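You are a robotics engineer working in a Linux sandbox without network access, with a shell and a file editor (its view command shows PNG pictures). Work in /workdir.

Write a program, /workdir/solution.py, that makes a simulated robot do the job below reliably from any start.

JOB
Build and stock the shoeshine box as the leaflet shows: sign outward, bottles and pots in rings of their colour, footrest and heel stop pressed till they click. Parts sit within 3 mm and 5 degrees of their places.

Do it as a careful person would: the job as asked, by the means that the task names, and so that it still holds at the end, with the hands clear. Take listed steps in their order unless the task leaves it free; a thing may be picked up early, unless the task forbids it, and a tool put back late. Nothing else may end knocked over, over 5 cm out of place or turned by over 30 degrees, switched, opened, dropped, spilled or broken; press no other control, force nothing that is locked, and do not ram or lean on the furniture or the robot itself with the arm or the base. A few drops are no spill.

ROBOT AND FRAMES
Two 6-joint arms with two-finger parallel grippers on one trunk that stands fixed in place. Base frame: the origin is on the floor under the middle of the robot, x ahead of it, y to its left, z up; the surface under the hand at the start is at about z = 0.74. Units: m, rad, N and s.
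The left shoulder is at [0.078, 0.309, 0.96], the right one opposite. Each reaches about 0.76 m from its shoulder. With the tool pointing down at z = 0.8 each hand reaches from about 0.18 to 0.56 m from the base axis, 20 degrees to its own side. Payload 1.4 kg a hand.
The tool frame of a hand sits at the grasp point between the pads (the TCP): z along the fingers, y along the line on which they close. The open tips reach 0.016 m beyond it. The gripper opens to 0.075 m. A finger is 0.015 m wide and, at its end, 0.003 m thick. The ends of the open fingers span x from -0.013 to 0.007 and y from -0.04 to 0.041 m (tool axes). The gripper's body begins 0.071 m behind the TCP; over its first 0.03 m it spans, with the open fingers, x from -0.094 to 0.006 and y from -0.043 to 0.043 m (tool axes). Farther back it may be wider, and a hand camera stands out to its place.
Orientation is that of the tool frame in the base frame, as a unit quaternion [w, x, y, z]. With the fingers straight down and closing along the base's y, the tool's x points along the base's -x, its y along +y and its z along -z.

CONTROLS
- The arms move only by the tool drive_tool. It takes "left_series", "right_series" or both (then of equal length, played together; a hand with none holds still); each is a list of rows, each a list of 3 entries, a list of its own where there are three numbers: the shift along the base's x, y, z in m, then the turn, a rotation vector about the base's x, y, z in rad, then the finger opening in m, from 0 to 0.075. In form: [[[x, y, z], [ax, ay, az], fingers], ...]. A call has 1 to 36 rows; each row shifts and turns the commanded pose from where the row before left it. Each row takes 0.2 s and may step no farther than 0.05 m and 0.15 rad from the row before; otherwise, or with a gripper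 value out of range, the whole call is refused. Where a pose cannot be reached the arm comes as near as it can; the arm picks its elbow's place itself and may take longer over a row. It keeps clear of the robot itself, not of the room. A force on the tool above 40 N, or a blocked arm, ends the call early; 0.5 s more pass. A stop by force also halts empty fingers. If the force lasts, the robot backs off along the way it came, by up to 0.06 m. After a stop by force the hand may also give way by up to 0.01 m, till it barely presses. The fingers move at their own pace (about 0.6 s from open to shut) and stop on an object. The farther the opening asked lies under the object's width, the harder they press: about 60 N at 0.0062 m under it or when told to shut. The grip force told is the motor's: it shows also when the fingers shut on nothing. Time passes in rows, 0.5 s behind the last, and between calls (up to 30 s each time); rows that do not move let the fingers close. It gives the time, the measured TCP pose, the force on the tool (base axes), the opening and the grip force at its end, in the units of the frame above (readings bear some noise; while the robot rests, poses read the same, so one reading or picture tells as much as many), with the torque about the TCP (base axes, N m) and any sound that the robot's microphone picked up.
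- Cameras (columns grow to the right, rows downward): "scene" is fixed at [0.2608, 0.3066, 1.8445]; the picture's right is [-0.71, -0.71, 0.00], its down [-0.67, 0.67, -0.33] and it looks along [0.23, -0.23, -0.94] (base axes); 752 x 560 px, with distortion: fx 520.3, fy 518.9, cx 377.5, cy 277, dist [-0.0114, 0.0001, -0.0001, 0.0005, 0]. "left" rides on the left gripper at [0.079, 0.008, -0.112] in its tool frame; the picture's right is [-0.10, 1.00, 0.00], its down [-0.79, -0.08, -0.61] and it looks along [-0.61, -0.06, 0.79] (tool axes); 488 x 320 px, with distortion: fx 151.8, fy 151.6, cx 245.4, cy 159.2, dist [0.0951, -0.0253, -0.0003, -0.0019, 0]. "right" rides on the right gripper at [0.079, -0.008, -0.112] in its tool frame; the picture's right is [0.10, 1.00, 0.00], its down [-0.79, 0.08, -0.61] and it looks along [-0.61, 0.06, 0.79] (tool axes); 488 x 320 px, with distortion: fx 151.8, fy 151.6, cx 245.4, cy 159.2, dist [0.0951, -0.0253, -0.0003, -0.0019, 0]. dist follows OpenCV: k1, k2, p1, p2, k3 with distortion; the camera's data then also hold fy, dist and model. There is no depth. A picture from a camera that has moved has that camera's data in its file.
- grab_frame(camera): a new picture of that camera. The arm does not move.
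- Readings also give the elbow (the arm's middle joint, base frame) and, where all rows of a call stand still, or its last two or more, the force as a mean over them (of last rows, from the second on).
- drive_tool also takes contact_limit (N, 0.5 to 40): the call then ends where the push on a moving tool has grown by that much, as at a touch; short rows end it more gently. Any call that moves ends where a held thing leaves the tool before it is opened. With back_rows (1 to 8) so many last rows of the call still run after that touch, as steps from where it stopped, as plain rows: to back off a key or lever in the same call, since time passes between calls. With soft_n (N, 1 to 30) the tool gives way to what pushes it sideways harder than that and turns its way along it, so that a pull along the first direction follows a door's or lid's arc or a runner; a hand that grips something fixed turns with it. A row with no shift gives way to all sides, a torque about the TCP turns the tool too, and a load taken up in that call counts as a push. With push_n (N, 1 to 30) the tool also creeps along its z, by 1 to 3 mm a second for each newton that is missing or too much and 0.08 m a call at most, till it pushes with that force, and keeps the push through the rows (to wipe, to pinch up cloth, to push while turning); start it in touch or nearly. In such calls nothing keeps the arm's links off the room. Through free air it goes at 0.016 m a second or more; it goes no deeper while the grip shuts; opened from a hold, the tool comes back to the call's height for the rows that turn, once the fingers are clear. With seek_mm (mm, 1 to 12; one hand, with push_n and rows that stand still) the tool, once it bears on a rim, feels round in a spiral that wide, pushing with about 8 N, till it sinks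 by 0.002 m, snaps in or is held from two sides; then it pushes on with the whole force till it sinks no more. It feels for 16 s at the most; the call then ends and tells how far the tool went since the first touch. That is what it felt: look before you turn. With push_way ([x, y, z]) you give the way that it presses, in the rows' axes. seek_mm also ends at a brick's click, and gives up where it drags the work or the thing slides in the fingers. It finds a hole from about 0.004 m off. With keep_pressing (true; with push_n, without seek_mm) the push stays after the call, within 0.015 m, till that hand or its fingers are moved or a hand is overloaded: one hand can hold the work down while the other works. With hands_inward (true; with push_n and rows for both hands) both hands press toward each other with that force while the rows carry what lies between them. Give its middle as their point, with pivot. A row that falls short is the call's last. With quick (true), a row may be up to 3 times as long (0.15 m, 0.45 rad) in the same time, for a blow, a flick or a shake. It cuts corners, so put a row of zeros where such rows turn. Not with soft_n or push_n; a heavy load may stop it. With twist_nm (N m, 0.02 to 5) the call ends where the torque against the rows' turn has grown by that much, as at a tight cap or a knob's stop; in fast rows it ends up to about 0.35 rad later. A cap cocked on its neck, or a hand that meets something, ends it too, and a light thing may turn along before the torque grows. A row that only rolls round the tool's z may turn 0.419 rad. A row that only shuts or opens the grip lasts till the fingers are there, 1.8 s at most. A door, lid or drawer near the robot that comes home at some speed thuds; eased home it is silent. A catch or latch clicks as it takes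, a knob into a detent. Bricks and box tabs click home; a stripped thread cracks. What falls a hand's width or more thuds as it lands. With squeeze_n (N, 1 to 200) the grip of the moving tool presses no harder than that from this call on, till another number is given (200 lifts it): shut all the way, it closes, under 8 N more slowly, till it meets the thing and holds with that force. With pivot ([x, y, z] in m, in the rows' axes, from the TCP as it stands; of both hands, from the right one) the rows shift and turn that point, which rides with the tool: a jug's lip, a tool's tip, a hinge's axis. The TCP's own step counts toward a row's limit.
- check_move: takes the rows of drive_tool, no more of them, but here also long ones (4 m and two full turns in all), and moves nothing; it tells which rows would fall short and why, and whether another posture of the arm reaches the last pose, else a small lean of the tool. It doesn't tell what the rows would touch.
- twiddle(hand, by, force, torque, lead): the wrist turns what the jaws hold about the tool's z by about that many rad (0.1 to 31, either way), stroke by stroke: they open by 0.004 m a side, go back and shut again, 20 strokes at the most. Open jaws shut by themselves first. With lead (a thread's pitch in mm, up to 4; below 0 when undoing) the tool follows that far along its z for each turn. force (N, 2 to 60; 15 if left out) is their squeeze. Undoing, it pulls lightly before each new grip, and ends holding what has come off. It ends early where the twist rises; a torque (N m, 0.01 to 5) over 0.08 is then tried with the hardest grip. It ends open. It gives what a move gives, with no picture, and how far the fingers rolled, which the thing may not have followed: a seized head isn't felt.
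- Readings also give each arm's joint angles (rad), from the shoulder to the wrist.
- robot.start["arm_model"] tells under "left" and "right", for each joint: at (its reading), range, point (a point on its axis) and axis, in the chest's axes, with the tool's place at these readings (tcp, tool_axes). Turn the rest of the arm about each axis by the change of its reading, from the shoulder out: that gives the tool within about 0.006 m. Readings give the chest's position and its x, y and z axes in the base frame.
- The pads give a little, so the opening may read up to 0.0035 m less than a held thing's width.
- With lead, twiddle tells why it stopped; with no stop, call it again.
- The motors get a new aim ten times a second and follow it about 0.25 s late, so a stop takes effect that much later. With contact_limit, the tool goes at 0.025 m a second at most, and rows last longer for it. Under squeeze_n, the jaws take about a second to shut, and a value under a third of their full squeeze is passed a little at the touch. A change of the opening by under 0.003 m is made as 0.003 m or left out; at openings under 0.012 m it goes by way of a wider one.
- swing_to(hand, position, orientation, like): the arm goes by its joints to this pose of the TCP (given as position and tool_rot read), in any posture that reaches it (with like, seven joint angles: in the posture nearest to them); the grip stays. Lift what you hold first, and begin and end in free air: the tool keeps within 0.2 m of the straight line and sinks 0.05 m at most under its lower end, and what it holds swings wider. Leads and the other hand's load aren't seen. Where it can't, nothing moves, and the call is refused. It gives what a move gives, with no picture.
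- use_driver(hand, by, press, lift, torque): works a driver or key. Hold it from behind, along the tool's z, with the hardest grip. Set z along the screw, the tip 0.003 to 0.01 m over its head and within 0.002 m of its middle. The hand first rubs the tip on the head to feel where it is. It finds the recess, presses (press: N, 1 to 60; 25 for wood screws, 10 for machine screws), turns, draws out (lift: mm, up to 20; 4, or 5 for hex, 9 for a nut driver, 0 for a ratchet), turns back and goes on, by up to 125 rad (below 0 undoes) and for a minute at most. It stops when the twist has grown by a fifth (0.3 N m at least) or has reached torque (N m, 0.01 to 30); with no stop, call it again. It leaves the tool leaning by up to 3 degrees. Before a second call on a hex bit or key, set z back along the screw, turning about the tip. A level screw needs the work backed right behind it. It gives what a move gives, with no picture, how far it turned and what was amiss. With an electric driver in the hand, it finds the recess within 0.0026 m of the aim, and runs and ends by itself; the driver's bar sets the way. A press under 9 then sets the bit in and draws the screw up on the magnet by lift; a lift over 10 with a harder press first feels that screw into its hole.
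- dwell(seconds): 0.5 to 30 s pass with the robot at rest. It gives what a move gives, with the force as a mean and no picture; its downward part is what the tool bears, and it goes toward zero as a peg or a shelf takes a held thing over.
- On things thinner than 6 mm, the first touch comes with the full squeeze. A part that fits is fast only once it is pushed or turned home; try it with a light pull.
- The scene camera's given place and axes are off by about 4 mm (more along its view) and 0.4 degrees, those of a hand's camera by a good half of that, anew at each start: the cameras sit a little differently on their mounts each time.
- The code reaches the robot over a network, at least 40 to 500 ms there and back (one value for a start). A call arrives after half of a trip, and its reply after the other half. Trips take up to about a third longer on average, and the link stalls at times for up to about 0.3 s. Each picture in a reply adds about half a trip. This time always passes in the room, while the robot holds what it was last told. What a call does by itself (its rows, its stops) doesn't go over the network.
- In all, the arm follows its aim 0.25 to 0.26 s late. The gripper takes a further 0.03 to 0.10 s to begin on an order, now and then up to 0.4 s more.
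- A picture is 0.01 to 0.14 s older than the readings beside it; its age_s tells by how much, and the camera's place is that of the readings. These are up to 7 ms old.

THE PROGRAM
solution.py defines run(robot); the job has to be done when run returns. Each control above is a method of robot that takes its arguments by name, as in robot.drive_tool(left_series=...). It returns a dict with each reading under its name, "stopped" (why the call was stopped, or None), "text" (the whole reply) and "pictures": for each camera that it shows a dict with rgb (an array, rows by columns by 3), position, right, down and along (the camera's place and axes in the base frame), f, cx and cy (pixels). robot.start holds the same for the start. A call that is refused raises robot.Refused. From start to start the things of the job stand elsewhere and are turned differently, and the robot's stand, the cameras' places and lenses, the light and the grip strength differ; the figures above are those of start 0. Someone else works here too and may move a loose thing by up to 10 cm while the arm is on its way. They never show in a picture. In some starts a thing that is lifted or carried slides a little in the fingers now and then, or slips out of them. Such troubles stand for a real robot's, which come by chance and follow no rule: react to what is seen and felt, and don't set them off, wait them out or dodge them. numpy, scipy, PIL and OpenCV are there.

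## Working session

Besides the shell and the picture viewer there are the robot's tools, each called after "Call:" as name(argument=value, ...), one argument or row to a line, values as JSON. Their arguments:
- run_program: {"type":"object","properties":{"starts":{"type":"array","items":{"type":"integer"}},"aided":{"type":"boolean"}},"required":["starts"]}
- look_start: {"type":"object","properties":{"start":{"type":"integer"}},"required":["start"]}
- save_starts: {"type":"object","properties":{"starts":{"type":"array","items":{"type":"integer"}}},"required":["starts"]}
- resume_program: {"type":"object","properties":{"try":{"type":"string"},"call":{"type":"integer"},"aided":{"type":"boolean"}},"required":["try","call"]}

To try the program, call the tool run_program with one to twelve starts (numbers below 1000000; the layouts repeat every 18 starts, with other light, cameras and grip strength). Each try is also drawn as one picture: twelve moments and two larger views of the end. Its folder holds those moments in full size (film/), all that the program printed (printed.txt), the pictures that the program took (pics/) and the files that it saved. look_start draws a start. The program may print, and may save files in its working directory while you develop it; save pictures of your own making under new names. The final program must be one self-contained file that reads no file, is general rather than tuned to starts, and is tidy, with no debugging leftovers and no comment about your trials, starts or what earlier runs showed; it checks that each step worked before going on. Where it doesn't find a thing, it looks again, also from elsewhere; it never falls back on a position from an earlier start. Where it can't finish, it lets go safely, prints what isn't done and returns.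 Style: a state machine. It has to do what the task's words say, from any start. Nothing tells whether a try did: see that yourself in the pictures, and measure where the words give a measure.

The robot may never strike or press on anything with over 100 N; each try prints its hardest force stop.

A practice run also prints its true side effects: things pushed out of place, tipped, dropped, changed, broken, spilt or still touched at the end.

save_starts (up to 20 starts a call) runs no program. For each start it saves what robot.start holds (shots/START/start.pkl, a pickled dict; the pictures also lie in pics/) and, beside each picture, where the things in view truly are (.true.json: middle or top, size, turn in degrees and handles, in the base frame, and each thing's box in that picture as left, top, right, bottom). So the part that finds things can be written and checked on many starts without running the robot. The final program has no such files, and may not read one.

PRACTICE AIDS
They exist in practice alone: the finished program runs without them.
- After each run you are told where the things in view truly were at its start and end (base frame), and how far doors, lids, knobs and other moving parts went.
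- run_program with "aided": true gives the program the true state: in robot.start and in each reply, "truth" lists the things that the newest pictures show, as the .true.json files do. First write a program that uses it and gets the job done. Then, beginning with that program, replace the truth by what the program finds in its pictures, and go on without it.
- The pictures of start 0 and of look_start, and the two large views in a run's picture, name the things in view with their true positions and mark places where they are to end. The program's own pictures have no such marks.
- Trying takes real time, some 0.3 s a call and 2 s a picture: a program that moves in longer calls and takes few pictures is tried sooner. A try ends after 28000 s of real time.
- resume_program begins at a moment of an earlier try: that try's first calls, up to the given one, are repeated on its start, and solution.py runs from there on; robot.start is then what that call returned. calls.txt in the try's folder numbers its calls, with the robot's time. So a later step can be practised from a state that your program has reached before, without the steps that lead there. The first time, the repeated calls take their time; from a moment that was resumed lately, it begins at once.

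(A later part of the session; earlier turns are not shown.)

```bash
cd /workdir; ls -R runs/002_start0 | head -60; cut -c1-700 runs/002_start0/printed.txt; cut -c1-300 runs/002_start0/calls.txt
```

```text
runs/002_start0:
calls.txt
film
film.png
pics
printed.txt
solution.py

runs/002_start0/film:
00_0s.png
01_5s.png
02_5s.png
03_14s.png
04_14s.png
05_19s.png
06_19s.png
07_24s.png
08_24s.png
09_25s.png
10_25s.png
11_25s.png

runs/002_start0/pics:
000_left.json
000_left.png
000_right.json
000_right.png
000_scene.json
000_scene.png
002_left.json
002_left.png
004_left.json
004_left.png
007_left.json
007_left.png
009_left.json
009_left.png
013_right.json
013_right.png
015_right.json
015_right.png
021_scene.json
021_scene.png
['Refused', 'start']
dict_keys(['stopped', 'text', 'time_s', 'left_position', 'left_tool_rot', 'left_wrist_force', 'left_moment', 'left_finger_gap', 'left_grip_force', 'left_joint angles', 'left_elbow', 'right_position', 'right_tool_rot', 'right_wrist_force', 'right_moment', 'right_finger_gap', 'right_grip_force', 'right_joint angles', 'right_elbow', 'chest position', 'chest axes', 'truth', 'pictures', 'arm_model'])
[{'name': 'box frame', 'centre': [0.447, 0.077, 0.811], 'size': [0.264, 0.168, 0.142], 'yaw': -91.0, 'tilt': 0, 'foot_top_z': [0.74, 0.882]}, {'name': 'sign panel', 'centre': [0.505, 0.385, 0.765], 'size': [0.226, 0.006, 0.042], 'yaw': -90.0, 'tilt': 0, 'foot_top_z': [0.744, 0.786]}, {'name': 'long panel', 'centre': [0.585, 0.385, 0.765], 'size': [0.226, 0.006, 0.042], 'yaw': -90.0, 'tilt': 0, 'foot_top_z': [0.744, 0.786]}, {'name': 'end panel', 'centre': [0.545, 0.46, 0.765], 'size': [0.13, 0.006, 0.042], 'yaw': -90.0, 'tilt': 0, 'foot_top_z': [0.744, 0.786]}, {'name': 'end panel', 'centre': [0.545, 0.31, 0.765], 'size': [0.13, 0.006, 0.042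], 'yaw': -90.0, 'tilt': 0, 'foot_top_z': [0.744, 0
go left [0.4, 0.385, 0.9] 5 real 1.26 1.9 [0.3884, 0.387, 0.9029] [ 0.23  1.6  -0.57] [-4.3, -1.0, -0.1] None []
time_s: 1.9
left_position: [0.3884, 0.387, 0.9029]
left_tool_rot: [-0.014, 0.005, 1.0, 0.002]
left_wrist_force: [-4.3, -1.0, -0.1]
left_moment: [0.02, 0.02, -0.04]
left_finger_gap: 0.075
left_grip_force: 0.0
left_joint angles: [-0.223, 0.48, 0.0, 1.541, 1.147, 1.581, -0.234]
left_elbow: [0.198, 0.331, 1.194]
right_position: [0.2878, -0.1671, 0.9874]
right_tool_rot: [-0.001, -0.003, 1.0, 0.01]
right_wrist_force: [0.6, -0.6, 0.0]
right_moment: [0.01, -0.01, 0.0]
right_finger_gap: 0.075
right_grip_force: 0.1
right_joint angles: [0.445, 0.11, 0.0, 1.681, 1.344, 1.553, 0.44]
right_elbow: [0.1041, -0.279, 1.222]
left joints allow a turn about the tool's z of: [1.92, -2.269]
chest position: [-0.0001, 0.0, 0.9601]
chest axes: [[1.0, 0.0, 0.0], [0.0, 1.0, 0.0], [0.0, 0.0, 1.0]]
dict_keys(['stopped', 'text', 'time_s', 'left_position', 'left_tool_rot', 'left_wrist_force', 'left_moment', 'left_finger_gap', 'left_grip_force', 'left_joint angles', 'left_elbow', 'right_position', 'right_tool_rot', 'right_wrist_force', 'right_moment', 'right_finger_gap', 'right_grip_force', 'right_joint angles', 'right_elbow', "left joints allow a turn about the tool's z of", 'chest position', 'chest axes', 'truth', 'pictures'])
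pic left 0.8 ['stopped', 'text', 'taken', 'truth', 'pictures'] ['box frame', 'sign panel', 'long panel', 'end panel', 'end panel', 'brown dye bottle', 'black dye bottle', 'white dye bottle', 'round dauber', 'round dauber', 'black cream pot', 'red cream pot', 'brown cream pot', 'well deck', 'buffing brush', 'pillar']
taken
go left [0.44, 0.1, 0.93] 8 real 1.67 5.0 [0.4498, 0.0961, 0.9358] [-1.69 -2.96 -0.87] [-6.3, 2.5, -1.8] None []
pic left 0.72 ['stopped', 'text', 'taken', 'truth', 'pictures'] ['box frame', 'sign panel', 'long panel', 'end panel', 'end panel', 'brown dye bottle', 'black dye bottle', 'white dye bottle', 'round dauber', 'round dauber', 'black cream pot', 'red cream pot', 'brown cream pot', 'well deck', 'buffing brush', 'pillar']
go left [0.58, 0.2, 0.93] 5 real 1.5 7.5 [0.582, 0.1983, 0.9416] [-0.64 -1.1   1.17] [-2.7, 0.5, 0.3] None []
pic left 0.6 ['stopped', 'text', 'taken', 'truth', 'pictures'] ['box frame', 'sign panel', 'long panel', 'end panel', 'end panel', 'brown dye bottle', 'black dye bottle', 'white dye bottle', 'round dauber', 'round dauber', 'black cream pot', 'red cream pot', 'brown cream pot', 'well deck', 'buffing brush', 'pillar']
go left [0.66, 0.22, 0.96] 5 real 1.26 9.9 [0.6512, 0.2152, 0.9339] [ 0.77  5.08 -1.92] [7.8, -1.7, 0.1] None []
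pic left 0.54 ['stopped', 'text', 'taken', 'truth', 'pictures'] ['box frame', 'sign panel', 'long panel', 'end panel', 'end panel', 'brown dye bottle', 'black dye bottle', 'white dye bottle', 'round dauber', 'round dauber', 'black cream pot', 'red cream pot', 'brown cream pot', 'well deck', 'buffing brush', 'pillar']
go left [0.3, 0.5, 1.0] 12 real 1.71 13.8 [0.304, 0.4983, 0.9955] [ 0.08 -1.17  1.47] [-2.0, -0.6, -1.8] None []
go right [0.5, -0.24, 0.88] 7 real 1.58 16.0 [0.4889, -0.2375, 0.8844] [ 0.89  1.79 -0.58] [-5.8, -1.1, -1.2] None []
pic right 0.58 ['stopped', 'text', 'taken', 'truth', 'pictures'] ['box frame', 'sign panel', 'long panel', 'end panel', 'end panel', 'brown dye bottle', 'black dye bottle', 'white dye bottle', 'round dauber', 'round dauber', 'black cream pot', 'red cream pot', 'brown cream pot', 'well deck', 'buffing brush', 'pillar']
[{'name': 'box frame', 'centre': [0.447, 0.077, 0.811], 'size': [0.264, 0.168, 0.142], 'yaw': -91.0, 'tilt': 0, 'foot_top_z': [0.74, 0.882]}, {'name': 'sign panel', 'centre': [0.505, 0.385, 0.765], 'size': [0.226, 0.006, 0.042], 'yaw': -90.0, 'tilt': 0, 'foot_top_z': [0.744, 0.786]}, {'name': 'long panel', 'centre': [0.585, 0.385, 0.765], 'size': [0.226, 0.006, 0.042], 'yaw': -90.0, 'tilt': 0, 'foot_top_z': [0.744, 0.786]}, {'name': 'end panel', 'centre': [0.545, 0.46, 0.765], 'size': [0.13, 0.006, 0.042], 'yaw': -90.0, 'tilt': 0, 'foot_top_z': [0.744, 0.786]}, {'name': 'end panel', 'centre': [0.545, 0.31, 0.765], 'size': [0.13, 0.006, 0.042], 'yaw': -90.0, 'tilt': 0, 'foot_top_z': [0.744, 0
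go right [0.5, -0.24, 0.88] 1 real 1.03 18.1 [0.4939, -0.2374, 0.8856] [ 0.84  0.64 -0.24] [-2.6, -0.1, -0.4] None []
pic right 0.6 ['stopped', 'text', 'taken', 'truth', 'pictures'] ['box frame', 'sign panel', 'long panel', 'end panel', 'end panel', 'brown dye bottle', 'black dye bottle', 'white dye bottle', 'round dauber', 'round dauber', 'black cream pot', 'red cream pot', 'brown cream pot', 'well deck', 'buffing brush', 'pillar']
{'stopped': None, 'text': "right hand would fall short: row 1 (row 1: the arm can't take that pose from this posture; short by 0.116 m and 0.0 rad; no clear posture reaches the last pose from here)", 'right hand would fall short': "row 1 (row 1: the arm can't take that pose from this posture; short by 0.116 m and 0.0 rad; no clear posture reaches the last pose from here)", 'truth': [{'name': 'box frame', 'centre': [0.447, 0.077, 0.811], 'size': [0.264, 0.168, 0.142], 'yaw': -91.0, 'tilt': 0, 'foot_top_z': [0.74, 0.882]}, {'name': 'sign panel', 'centre': [0.505, 0.385, 0.765], 'size': [0.226, 0.006, 0.042], 'yaw': -90.0, 'tilt': 0, 'foot_top_z': [0.744, 0.786]}, {'name': 'long panel', 'centre
{'stopped': None, 'text': 'time_s: 20.8\nleft_position: [0.301, 0.4973, 0.9973]\nleft_tool_rot: [0.004, -0.266, 0.964, -0.004]\nleft_wrist_force: [-3.1, -1.2, -2.4]\nleft_mean force: [-2.06, -1.91, -2.34]\nleft_moment: [0.02, -0.09, 0.04]\nleft_finger_gap: 0.075\nleft_grip_force: 0.1\nleft_joint angles: [-0.674, 0.321, 0.0, 1.381, 1.436, 1.56, -0.134]\nleft_elbow: [0.1412, 0.3641, 1.2101]\nright_position: [0.4942, -0.2375, 0.8856]\nright_tool_rot: [0.125, 0.003, 0.992, 0.007]\nright_wrist_force: [-2.0, 0.0, 0.5]\nright_mean force: [-2.81, 0.08, 0.22]\nright_moment: [0.06, 0.1, 0.02]\nright_finger_gap: 0.0\nright_grip_force: 42.2\nright_joint angles: [0.136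, 0.618, 0.0, 1.375, 0.899, 1.59, 0.
go right [0.25, -0.55, 1.0] 11 real 2.31 24.4 [0.2654, -0.4778, 1.0] [ 7.34  5.39 10.34] [2.1, -0.2, 0.5] stopped in row 11 (right hand): the arm was blocked (forearm on something outside); the commanded pose is now the measured one []
pic scene 1.43 ['stopped', 'text', 'taken', 'truth', 'pictures'] ['box frame', 'sign panel', 'long panel', 'end panel', 'end panel', 'brown dye bottle', 'black dye bottle', 'white dye bottle', 'round dauber', 'round dauber', 'black cream pot', 'red cream pot', 'brown cream pot', 'well deck', 'buffing brush', 'pillar']
taken
1 1.9 s drive_tool
2 2.3 s grab_frame
3 5.0 s drive_tool
4 5.3 s grab_frame
5 7.5 s drive_tool
6 7.9 s grab_frame
7 9.9 s drive_tool
8 10.3 s grab_frame
9 13.8 s drive_tool
10 16.0 s drive_tool
11 16.4 s grab_frame
12 18.1 s drive_tool
13 18.4 s grab_frame
14 19.0 s check_move
15 20.8 s dwell
16 24.4 s drive_tool
17 24.8 s grab_frame
```

View /workdir/runs/002_start0/film.png

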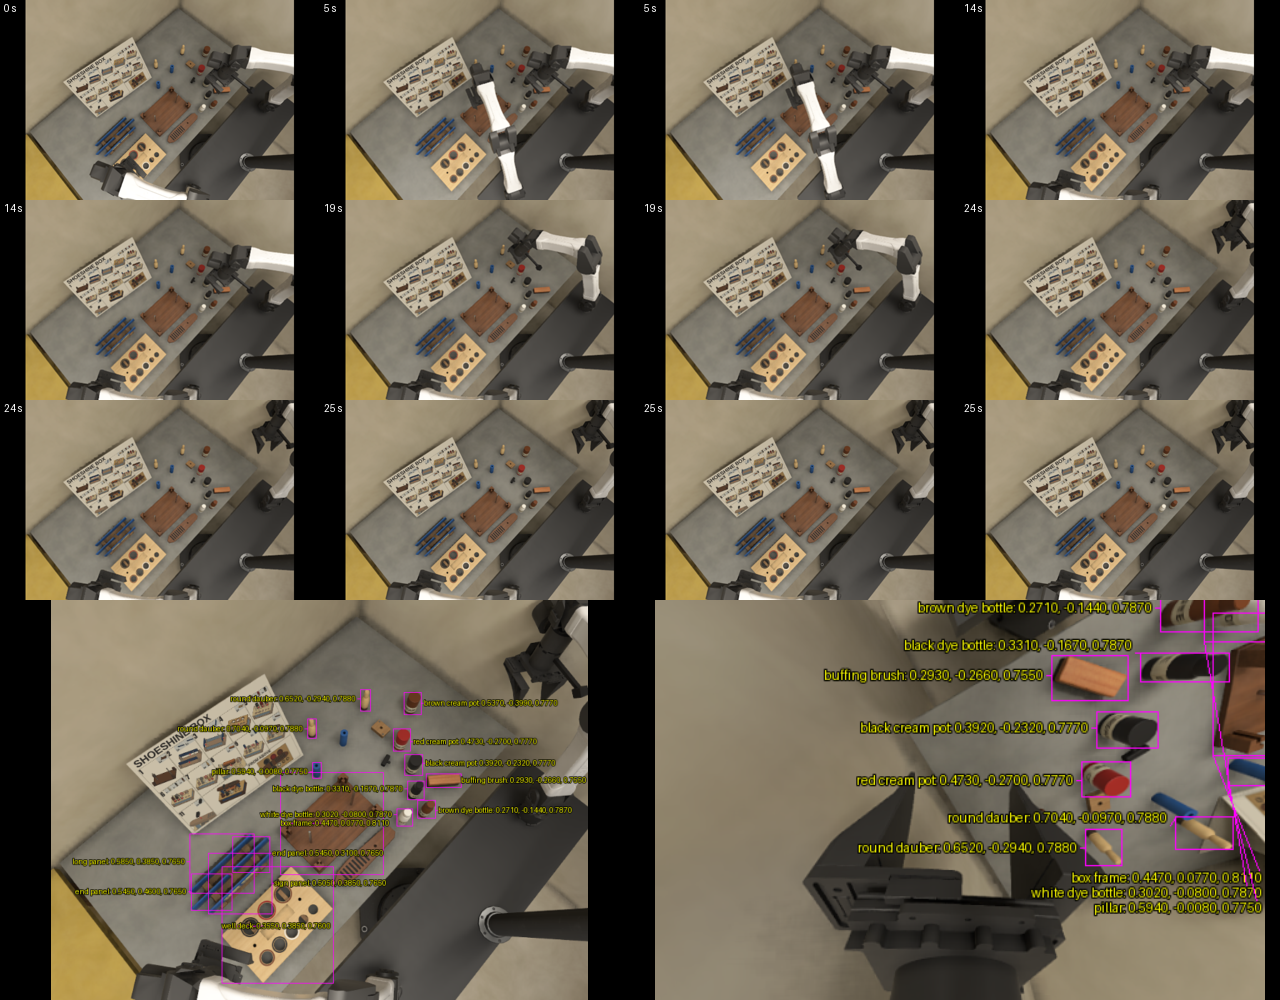

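```bash
cd /workdir; cat > mont.py <<'E'
import sys,cv2,numpy as np
# usage: mont.py out scale cols files...
out,sc,cols=sys.argv[1],float(sys.argv[2]),int(sys.argv[3])
ims=[]
for f in sys.argv[4:]:
    im=cv2.imread(f)
    if im.shape[0]==320: im=im[::-1,::-1]
    im=cv2.resize(im,None,fx=sc,fy=sc,interpolation=cv2.INTER_CUBIC if sc>1 else cv2.INTER_AREA).copy()
    cv2.putText(im,f.split('/')[-1][:-4],(3,14),0,0.5,(0,255,255),1)
    ims.append(im)
h=max(i.shape[0] for i in ims);w=max(i.shape[1] for i in ims)
rows=(len(ims)+cols-1)//cols
M=np.zeros((rows*h,cols*w,3),np.uint8)
for k,i in enumerate(ims): M[k//cols*h:k//cols*h+i.shape[0],k%cols*w:k%cols*w+i.shape[1]]=i
cv2.imwrite(out,M)
E
P=runs/002_start0/pics; python3 mont.py v/a.png 2 2 $P/002_left.png $P/004_left.png $P/007_left.png $P/009_left.png $P/013_right.png $P/015_right.png
```

```text
(no output)
```

View /workdir/v/a.png

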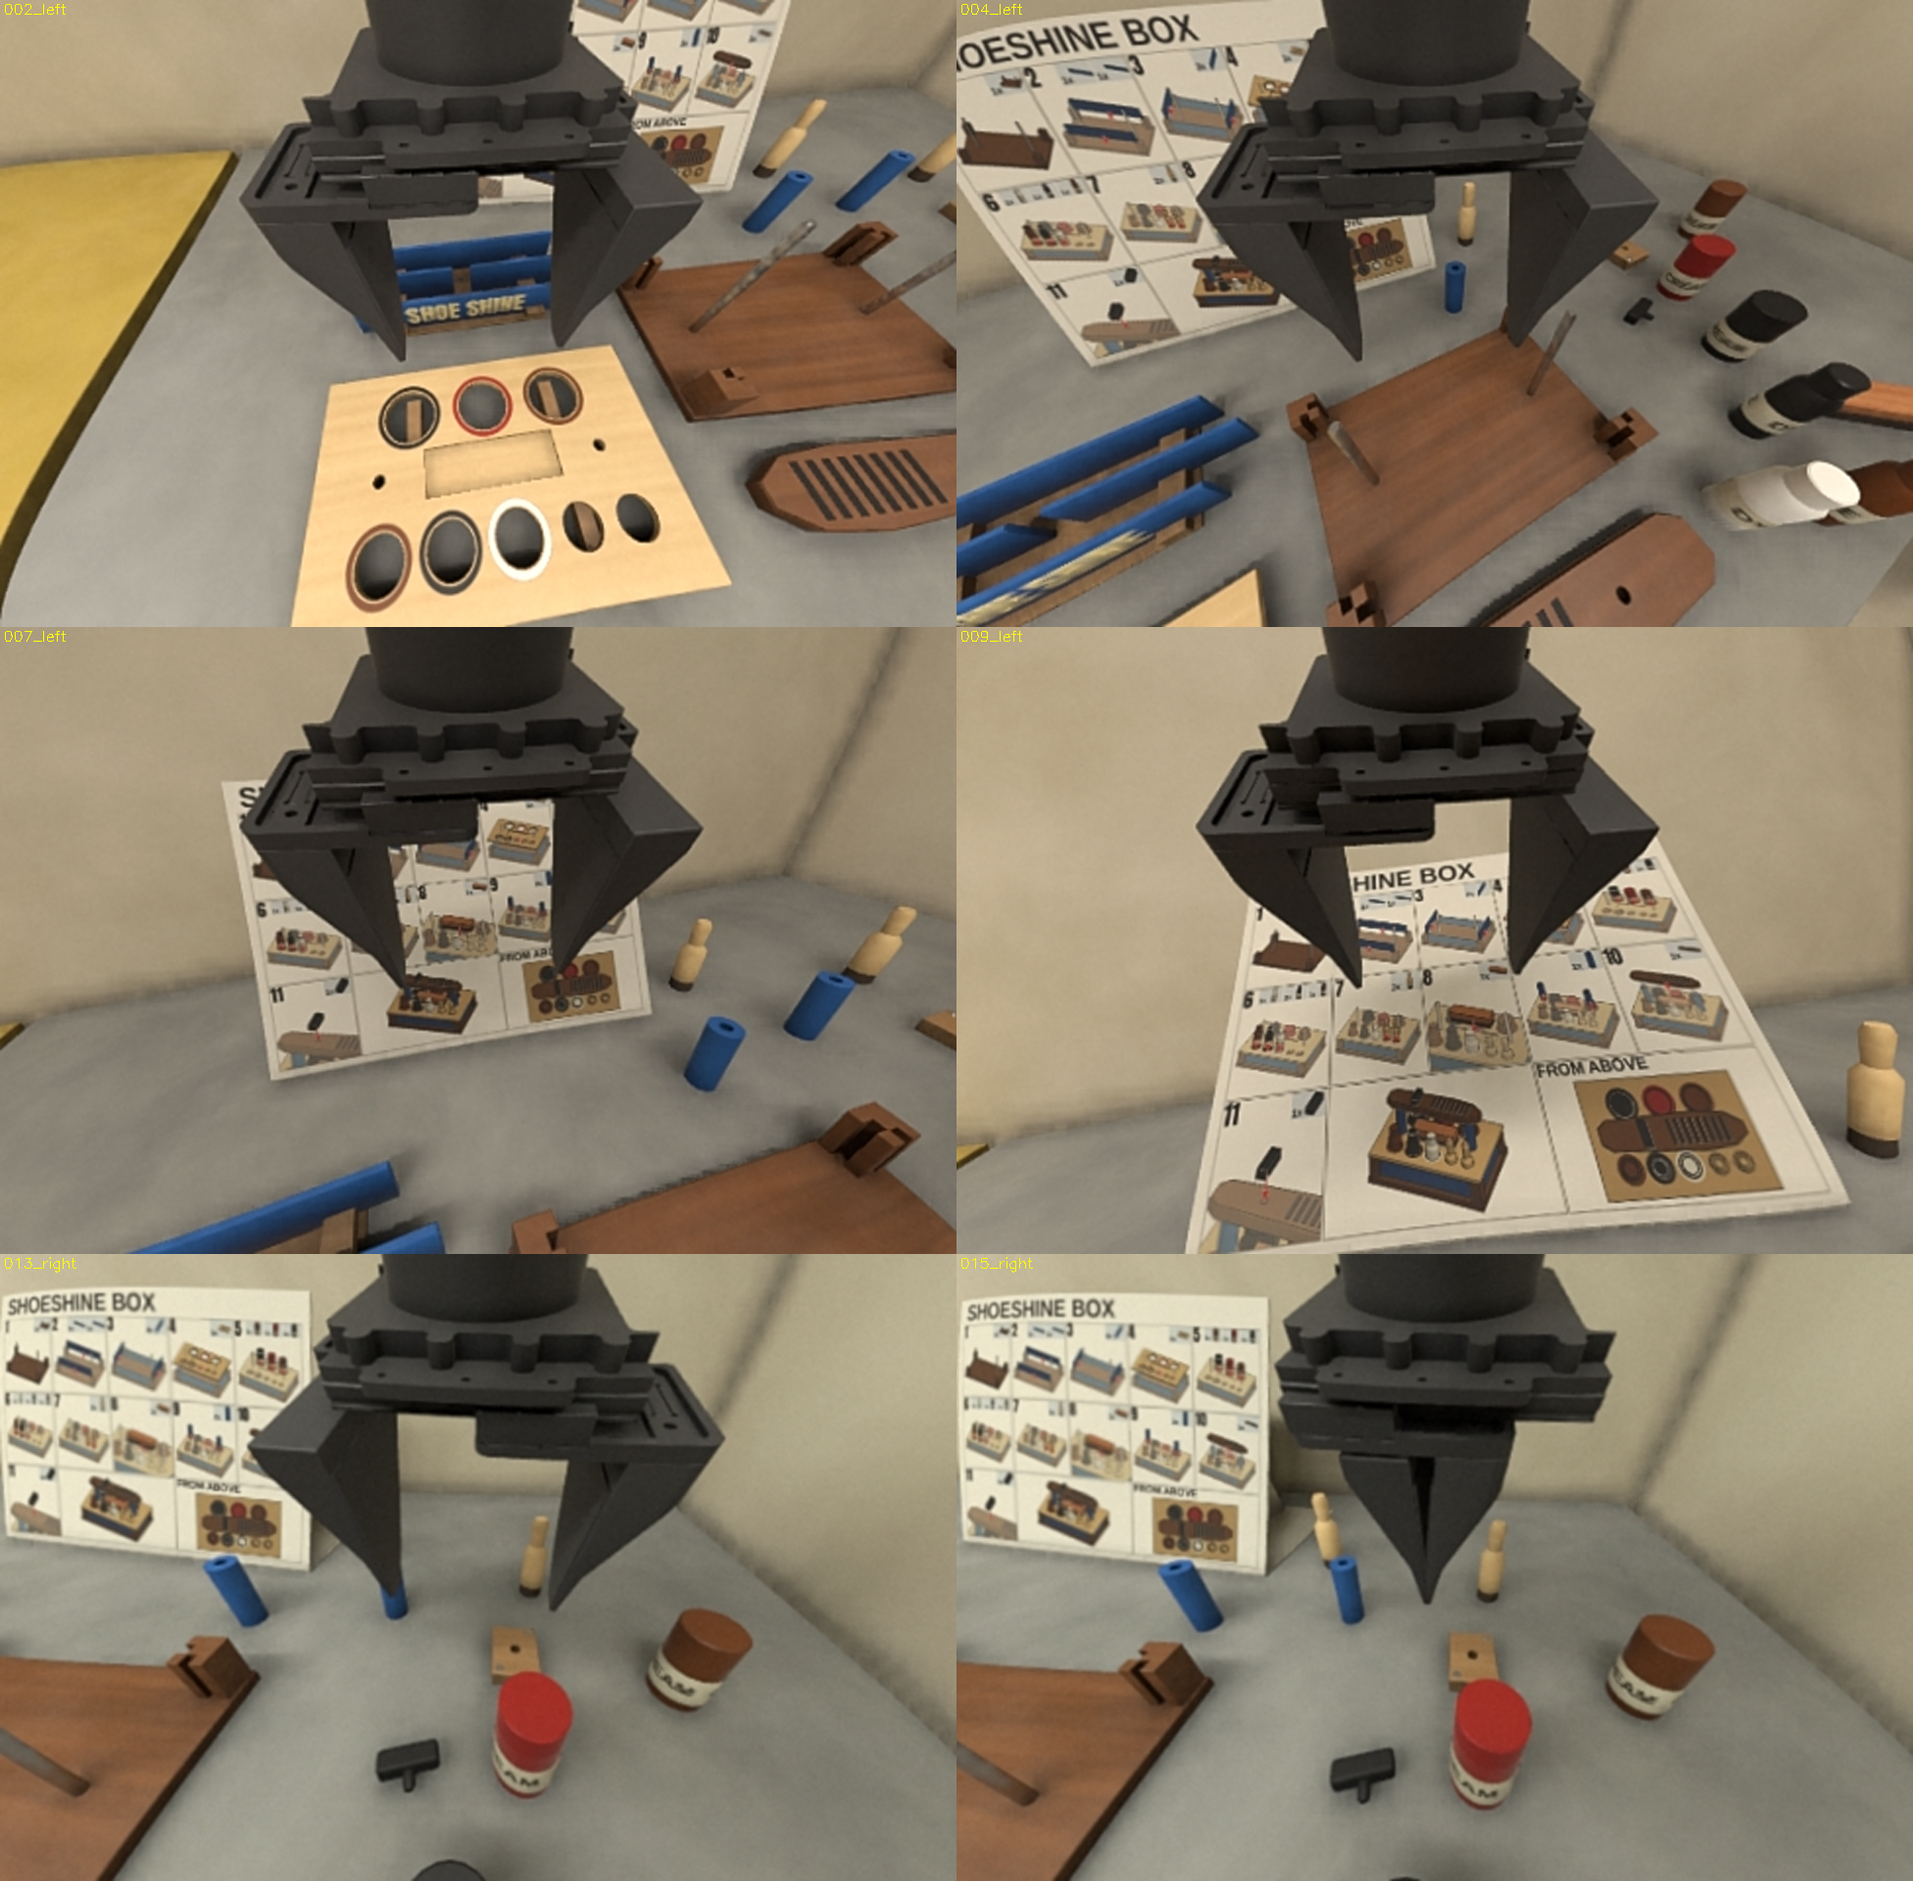

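```bash
cd /workdir; mkdir -p dev; cat > dev/k0.py <<'E'
import numpy as np, time, pickle
from scipy.spatial.transform import Rotation as Rot
def q2R(q): return Rot.from_quat([q[1],q[2],q[3],q[0]]).as_matrix()
def rv(w): return Rot.from_rotvec(w).as_matrix()
def lg(R): return Rot.from_matrix(R).as_rotvec()
def T_(R,p):
    T=np.eye(4);T[:3,:3]=R;T[:3,3]=p;return T
DOWN=np.diag([-1.,1,-1])
def ori(yaw=0,pitch=0,roll=0): return Rot.from_euler('z',yaw,degrees=True).as_matrix()@Rot.from_euler('y',-pitch,degrees=True).as_matrix()@Rot.from_euler('z',roll,degrees=True).as_matrix()@DOWN
J=[0,1,3,4,5,6]
class Kin:
    def __init__(s,start,h):
        m=start['arm_model'][h]; c=np.array(start['chest position'])
        s.at=np.array(m['at'])[J]; s.rng=np.array(m['range'])[J]; s.P=np.array(m['point'])[J]+c
        s.A=np.array(m['axis'])[J]; s.A/=np.linalg.norm(s.A,axis=1)[:,None]
        U,_,V=np.linalg.svd(np.array(m['tool_axes']).T)
        s.T0=T_(U@V,np.array(m['tcp'])+c)
    def fk(s,q,full=False):
        T=np.eye(4);P=[];A=[]
        for i in range(6):
            P.append(T[:3,:3]@s.P[i]+T[:3,3]);A.append(T[:3,:3]@s.A[i])
            R=rv(s.A[i]*(q[i]-s.at[i])); T=T@T_(R,s.P[i]-R@s.P[i])
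        T=T@s.T0
        return (T,np.array(P),np.array(A)) if full else T
    def ik(s,T,q=None):
        q=(s.at if q is None else np.array(q)).copy()
        for it in range(60):
            F,P,A=s.fk(q,True); e=np.r_[T[:3,3]-F[:3,3],0.2*lg(T[:3,:3]@F[:3,:3].T)]
            if np.linalg.norm(e)<1e-7: break
            Jm=np.vstack([np.cross(A,F[:3,3]-P).T,0.2*A.T])
            d=np.linalg.solve(Jm.T@Jm+1e-6*np.eye(6),Jm.T@e); q=np.clip(q+d*min(1,0.3/abs(d).max()),s.rng[:,0],s.rng[:,1])
        return q,np.linalg.norm(e)
class Dev:
    def __init__(s,robot):
        s.r=robot; st=robot.start; s.log=[('start',st)]
        s.cmd={h:T_(q2R(st[h+'_tool_rot']),st[h+'_position']) for h in('left','right')}
        s.g={h:0.075 for h in s.cmd}; s.k={h:Kin(st,h) for h in s.cmd}; s.last=st
    def go(s,h,p,R,g=None,step=0.04,hold=0,**kw):
        T0=s.cmd[h]; d=np.array(p)-T0[:3,3]; w=lg(R@T0[:3,:3].T)
        if g is not None: s.g[h]=g
        n=int(max(1,np.ceil(np.linalg.norm(d)/step),np.ceil(np.linalg.norm(w)/0.14)))
        r=s.r.drive_tool(**{h+'_series':[[list(d/n),list(w/n),s.g[h]]]*n+[[[0,0,0],[0,0,0],s.g[h]]]*hold},**kw)
        s.cmd[h]=T_(R,p); s.log.append(('go',h,s.cmd[h].copy(),r)); s.last=r
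        if r['stopped']:
            print('STOP',h,p,r['stopped']); s.cmd[h]=T_(q2R(r[h+'_tool_rot']),r[h+'_position'])
        return r
    def pic(s,c):
        r=s.r.grab_frame(camera=c); s.log.append(('pic',c,r['pictures'][c],s.last,r.get('truth'))); return r
    def save(s): pickle.dump(s.log,open('log.pkl','wb'))
E
cat > dev/e2.py <<'E'
def run(robot):
    d=Dev(robot); rng=np.random.default_rng(0)
    tr={t['name']:np.array(t['centre']) for t in robot.start['truth']}
    deck,fr=tr['well deck'],tr['box frame']
    d.go('right',[0.25,-0.33,1.05],ori(0))
    def views(h,tg,n,zmin):
        k=0
        while k<n:
            sh=np.array([0.06,0.3 if h=='left' else -0.3]); az=np.degrees(np.arctan2(*(tg[:2]-sh)[::-1]))
            R=ori(az+rng.uniform(-30,30),rng.uniform(-10,40),rng.uniform(-100,100))
            look=R@np.array([-0.45,0,0.89]); cam=np.r_[tg[:2],0.76]-look*rng.uniform(0.2,0.36)+rng.normal(0,0.02,3)
            p=cam-R@np.array([0.079,0,-0.112])
            if p[2]<zmin or cam[0]<0.22 or p[0]<0.25 or (h=='left' and p[1]<0.3 and p[2]<0.93): continue
            q,e=d.k[h].ik(T_(R,p))
            if e>1e-5 or q[2]<0.6 or abs(q[3])>1.45: continue
            d.go(h,p,R,hold=4); d.pic(h); k+=1
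    views('left',deck,14,0.85)
    d.go('left',[0.35,0.35,0.97],ori(0))
    views('left',fr,8,0.94)
    d.go('left',[0.2,0.58,1.0],ori(60)); d.pic('scene')
    views('right',fr,12,0.94)
    d.save()
E
cat dev/k0.py dev/e2.py > solution.py
```

```text
(no output)
```

Call:
run_program(
  starts=[0,14,13],
  aided=true,
)

```text
start 0: the program ran to its end; ended at 133 s after 72 calls; force stops 0; side effects: none; picture: runs/003_start0/film.png
truly, at the start (base frame, m): box frame middle [0.447, 0.077, 0.811], turned -91.0 degrees; sign panel middle [0.505, 0.385, 0.765], turned -90.0 degrees; long panel middle [0.585, 0.385, 0.765], turned -90.0 degrees; end panel middle [0.545, 0.46, 0.765], turned -90.0 degrees; end panel middle [0.545, 0.31, 0.765], turned -90.0 degrees; brown dye bottle middle [0.271, -0.144, 0.787], turned 157.0 degrees; black dye bottle middle [0.331, -0.167, 0.787], turned -107.0 degrees; white dye bottle middle [0.302, -0.08, 0.787], turned -134.0 degrees; round dauber middle [0.652, -0.294, 0.788], turned -134.0 degrees; round dauber middle [0.704, -0.097, 0.788], turned -81.0 degrees; black cream pot middle [0.392, -0.232, 0.777], turned -29.0 degrees; red cream pot middle [0.473, -0.27, 0.777], turned 34.0 degrees; brown cream pot middle [0.537, -0.399, 0.777], turned 5.0 degrees; well deck middle [0.355, 0.385, 0.76], turned -90.0 degrees; buffing brush middle [0.293, -0.266, 0.755], turned -131.0 degrees; pillar middle [0.594, -0.008, 0.775], turned -72.0 degrees
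truly, at the end (base frame, m): box frame middle [0.447, 0.077, 0.811], turned -91.0 degrees; sign panel middle [0.505, 0.385, 0.765], turned -90.0 degrees; long panel middle [0.585, 0.385, 0.765], turned -90.0 degrees; end panel middle [0.545, 0.46, 0.765], turned -90.0 degrees; end panel middle [0.545, 0.31, 0.765], turned -90.0 degrees; brown dye bottle middle [0.271, -0.144, 0.787], turned 157.0 degrees; black dye bottle middle [0.331, -0.167, 0.787], turned -107.0 degrees; white dye bottle middle [0.302, -0.08, 0.787], turned -134.0 degrees; round dauber middle [0.652, -0.294, 0.788], turned -134.0 degrees; round dauber middle [0.704, -0.097, 0.788], turned -81.0 degrees; black cream pot middle [0.392, -0.232, 0.777], turned -29.0 degrees; red cream pot middle [0.473, -0.27, 0.777], turned 34.0 degrees; brown cream pot middle [0.537, -0.399, 0.777], turned 5.0 degrees; well deck middle [0.355, 0.385, 0.76], turned -90.0 degrees; buffing brush middle [0.293, -0.266, 0.755], turned -131.0 degrees; pillar middle [0.594, -0.008, 0.775], turned -72.0 degrees

start 14: the program ran to its end; ended at 125 s after 72 calls; force stops 0; side effects: none; picture: runs/003_start14/film.png
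truly, at the start (base frame, m): box frame middle [0.414, 0.027, 0.811], turned -100.0 degrees; sign panel middle [0.455, 0.335, 0.765], turned -90.0 degrees; long panel middle [0.535, 0.335, 0.765], turned -90.0 degrees; end panel middle [0.495, 0.41, 0.765], turned -90.0 degrees; end panel middle [0.495, 0.26, 0.765], turned -90.0 degrees; brown dye bottle middle [0.366, -0.224, 0.787], turned -170.0 degrees; black dye bottle middle [0.209, -0.318, 0.787], turned 180.0 degrees; white dye bottle middle [0.584, -0.176, 0.787], turned 28.0 degrees; round dauber middle [0.475, -0.19, 0.788], turned -168.0 degrees; round dauber middle [0.42, -0.187, 0.788], turned 49.0 degrees; black cream pot middle [0.565, 0.099, 0.777], turned -102.0 degrees; red cream pot middle [0.376, -0.32, 0.777], turned -166.0 degrees; brown cream pot middle [0.455, -0.363, 0.777], turned 70.0 degrees; well deck middle [0.305, 0.335, 0.76], turned -90.0 degrees; buffing brush middle [0.244, -0.154, 0.755], turned -132.0 degrees; pillar middle [0.556, -0.395, 0.775], turned -81.0 degrees
truly, at the end (base frame, m): box frame middle [0.414, 0.027, 0.811], turned -100.0 degrees; sign panel middle [0.455, 0.335, 0.765], turned -90.0 degrees; long panel middle [0.535, 0.335, 0.765], turned -90.0 degrees; end panel middle [0.495, 0.41, 0.765], turned -90.0 degrees; end panel middle [0.495, 0.26, 0.765], turned -90.0 degrees; brown dye bottle middle [0.366, -0.224, 0.787], turned -170.0 degrees; black dye bottle middle [0.209, -0.318, 0.787], turned 180.0 degrees; white dye bottle middle [0.584, -0.176, 0.787], turned 28.0 degrees; round dauber middle [0.475, -0.19, 0.788], turned -168.0 degrees; round dauber middle [0.42, -0.187, 0.788], turned 49.0 degrees; black cream pot middle [0.565, 0.099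, 0.777], turned -102.0 degrees; brown cream pot middle [0.455, -0.363, 0.777], turned 70.0 degrees; well deck middle [0.305, 0.335, 0.76], turned -90.0 degrees; pillar middle [0.556, -0.395, 0.775], turned -81.0 degrees; pillar middle [0.567, 0.002, 0.775], turned -13.0 degrees; footrest middle [0.244, 0.054, 0.749], turned 88.0 degrees

start 13: the program ran to its end; ended at 113 s after 72 calls; force stops 0; side effects: none; picture: runs/003_start13/film.png
truly, at the start (base frame, m): box frame middle [0.447, 0.016, 0.811], turned 89.0 degrees; sign panel middle [0.505, 0.335, 0.765], turned -90.0 degrees; long panel middle [0.585, 0.335, 0.765], turned -90.0 degrees; end panel middle [0.545, 0.41, 0.765], turned -90.0 degrees; end panel middle [0.545, 0.26, 0.765], turned -90.0 degrees; brown dye bottle middle [0.547, -0.266, 0.787], turned -89.0 degrees; black dye bottle middle [0.507, -0.16, 0.787], turned -57.0 degrees; white dye bottle middle [0.434, -0.31, 0.787], turned 112.0 degrees; round dauber middle [0.386, -0.158, 0.788], turned -81.0 degrees; round dauber middle [0.356, -0.327, 0.788], turned -80.0 degrees; black cream pot middle [0.59, -0.135, 0.777], turned -133.0 degrees; red cream pot middle [0.561, -0.395, 0.777], turned 177.0 degrees; brown cream pot middle [0.48, -0.247, 0.777], turned -33.0 degrees; well deck middle [0.355, 0.335, 0.76], turned -90.0 degrees; buffing brush middle [0.415, -0.458, 0.755], turned 60.0 degrees; pillar middle [0.361, -0.236, 0.775], turned -43.0 degrees
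truly, at the end (base frame, m): box frame middle [0.497, 0.05, 0.811], turned 89.0 degrees; sign panel middle [0.505, 0.335, 0.765], turned -90.0 degrees; long panel middle [0.585, 0.335, 0.765], turned -90.0 degrees; end panel middle [0.545, 0.41, 0.765], turned -90.0 degrees; end panel middle [0.545, 0.26, 0.765], turned -90.0 degrees; brown dye bottle middle [0.547, -0.266, 0.787], turned -89.0 degrees; black dye bottle middle [0.507, -0.16, 0.787], turned -57.0 degrees; white dye bottle middle [0.434, -0.31, 0.787], turned 112.0 degrees; round dauber middle [0.386, -0.158, 0.788], turned -81.0 degrees; round dauber middle [0.356, -0.327, 0.788], turned -80.0 degrees; black cream pot middle [0.59, -0.135, 0.777], turned -133.0 degrees; red cream pot middle [0.561, -0.395, 0.777], turned 177.0 degrees; brown cream pot middle [0.48, -0.247, 0.777], turned -33.0 degrees; well deck middle [0.355, 0.335, 0.76], turned -90.0 degrees; buffing brush middle [0.415, -0.458, 0.755], turned 60.0 degrees; pillar middle [0.361, -0.236, 0.775], turned -43.0 degrees
```

```bash
cd /workdir; ls runs runs/003*
```

```text
runs:
002_start0
003_start0
003_start13
003_start14

runs/003_start0:
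calls.txt
film
film.png
log.pkl
pics
printed.txt
solution.py

runs/003_start13:
calls.txt
film
film.png
log.pkl
pics
printed.txt
solution.py

runs/003_start14:
calls.txt
film
film.png
log.pkl
pics
printed.txt
solution.py
```

```bash
cd /workdir; cat > dev/c0.py <<'E'
import numpy as np, cv2, pickle
from k0 import *
from scipy.ndimage import map_coordinates
def camT(p):
    R=np.array([p['right'],p['down'],p['along']]).T; U,_,V=np.linalg.svd(R); return T_(U@V,p['position'])
def proj(p,Tc,X):
    Y=(X-Tc[:3,3])@Tc[:3,:3]; z=np.maximum(Y[...,2],1e-3); x=Y[...,0]/z;y=Y[...,1]/z
    k1,k2,p1,p2,k3=p['dist']; r2=x*x+y*y; rc=np.minimum(r2,3.6); g=1+k1*rc+k2*rc*rc
    return np.stack([p['f']*(x*g+2*p1*x*y+p2*(r2+2*x*x))+p['cx'],p['fy']*(y*g+p1*(r2+2*y*y)+2*p2*x*y)+p['cy']],-1)
def ap(T,X): return X@T[:3,:3].T+T[:3,3]
def ortho(p,Tc,To,z,hx,hy,res):
    xs=np.arange(-hx,hx,res);ys=np.arange(hy,-hy,-res); X=np.stack([*np.meshgrid(xs,ys),np.full((len(ys),len(xs)),z)],-1)
    u=proj(p,Tc,ap(To,X)).astype(np.float32); return cv2.remap(p['rgb'],u[...,0],u[...,1],cv2.INTER_CUBIC)
def pose(x,y,z,yaw): return T_(rv([0,0,np.radians(yaw)]),[x,y,z])
def load(r): return pickle.load(open(f'/workdir/runs/{r}/log.pkl','rb'))
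def wr(n,im): cv2.imwrite(f'/workdir/v/{n}.png',np.ascontiguousarray(im[...,::-1]))
def tile(ims,cols):
    h=max(i.shape[0] for i in ims);w=max(i.shape[1] for i in ims);rows=(len(ims)+cols-1)//cols
    M=np.zeros((rows*h,cols*w,3),np.uint8)
    for k,i in enumerate(ims): M[k//cols*h:k//cols*h+i.shape[0],k%cols*w:k%cols*w+i.shape[1]]=i
    return M
E
cd dev; python3 -c "
from c0 import *
L=load('003_start14'); P=[e for e in L if e[0]=='pic' and e[1]!='scene']
wr('a',tile([e[2]['rgb'][::-1,::-1] for e in P[10:30]],4))
"
```

```text
(no output)
```

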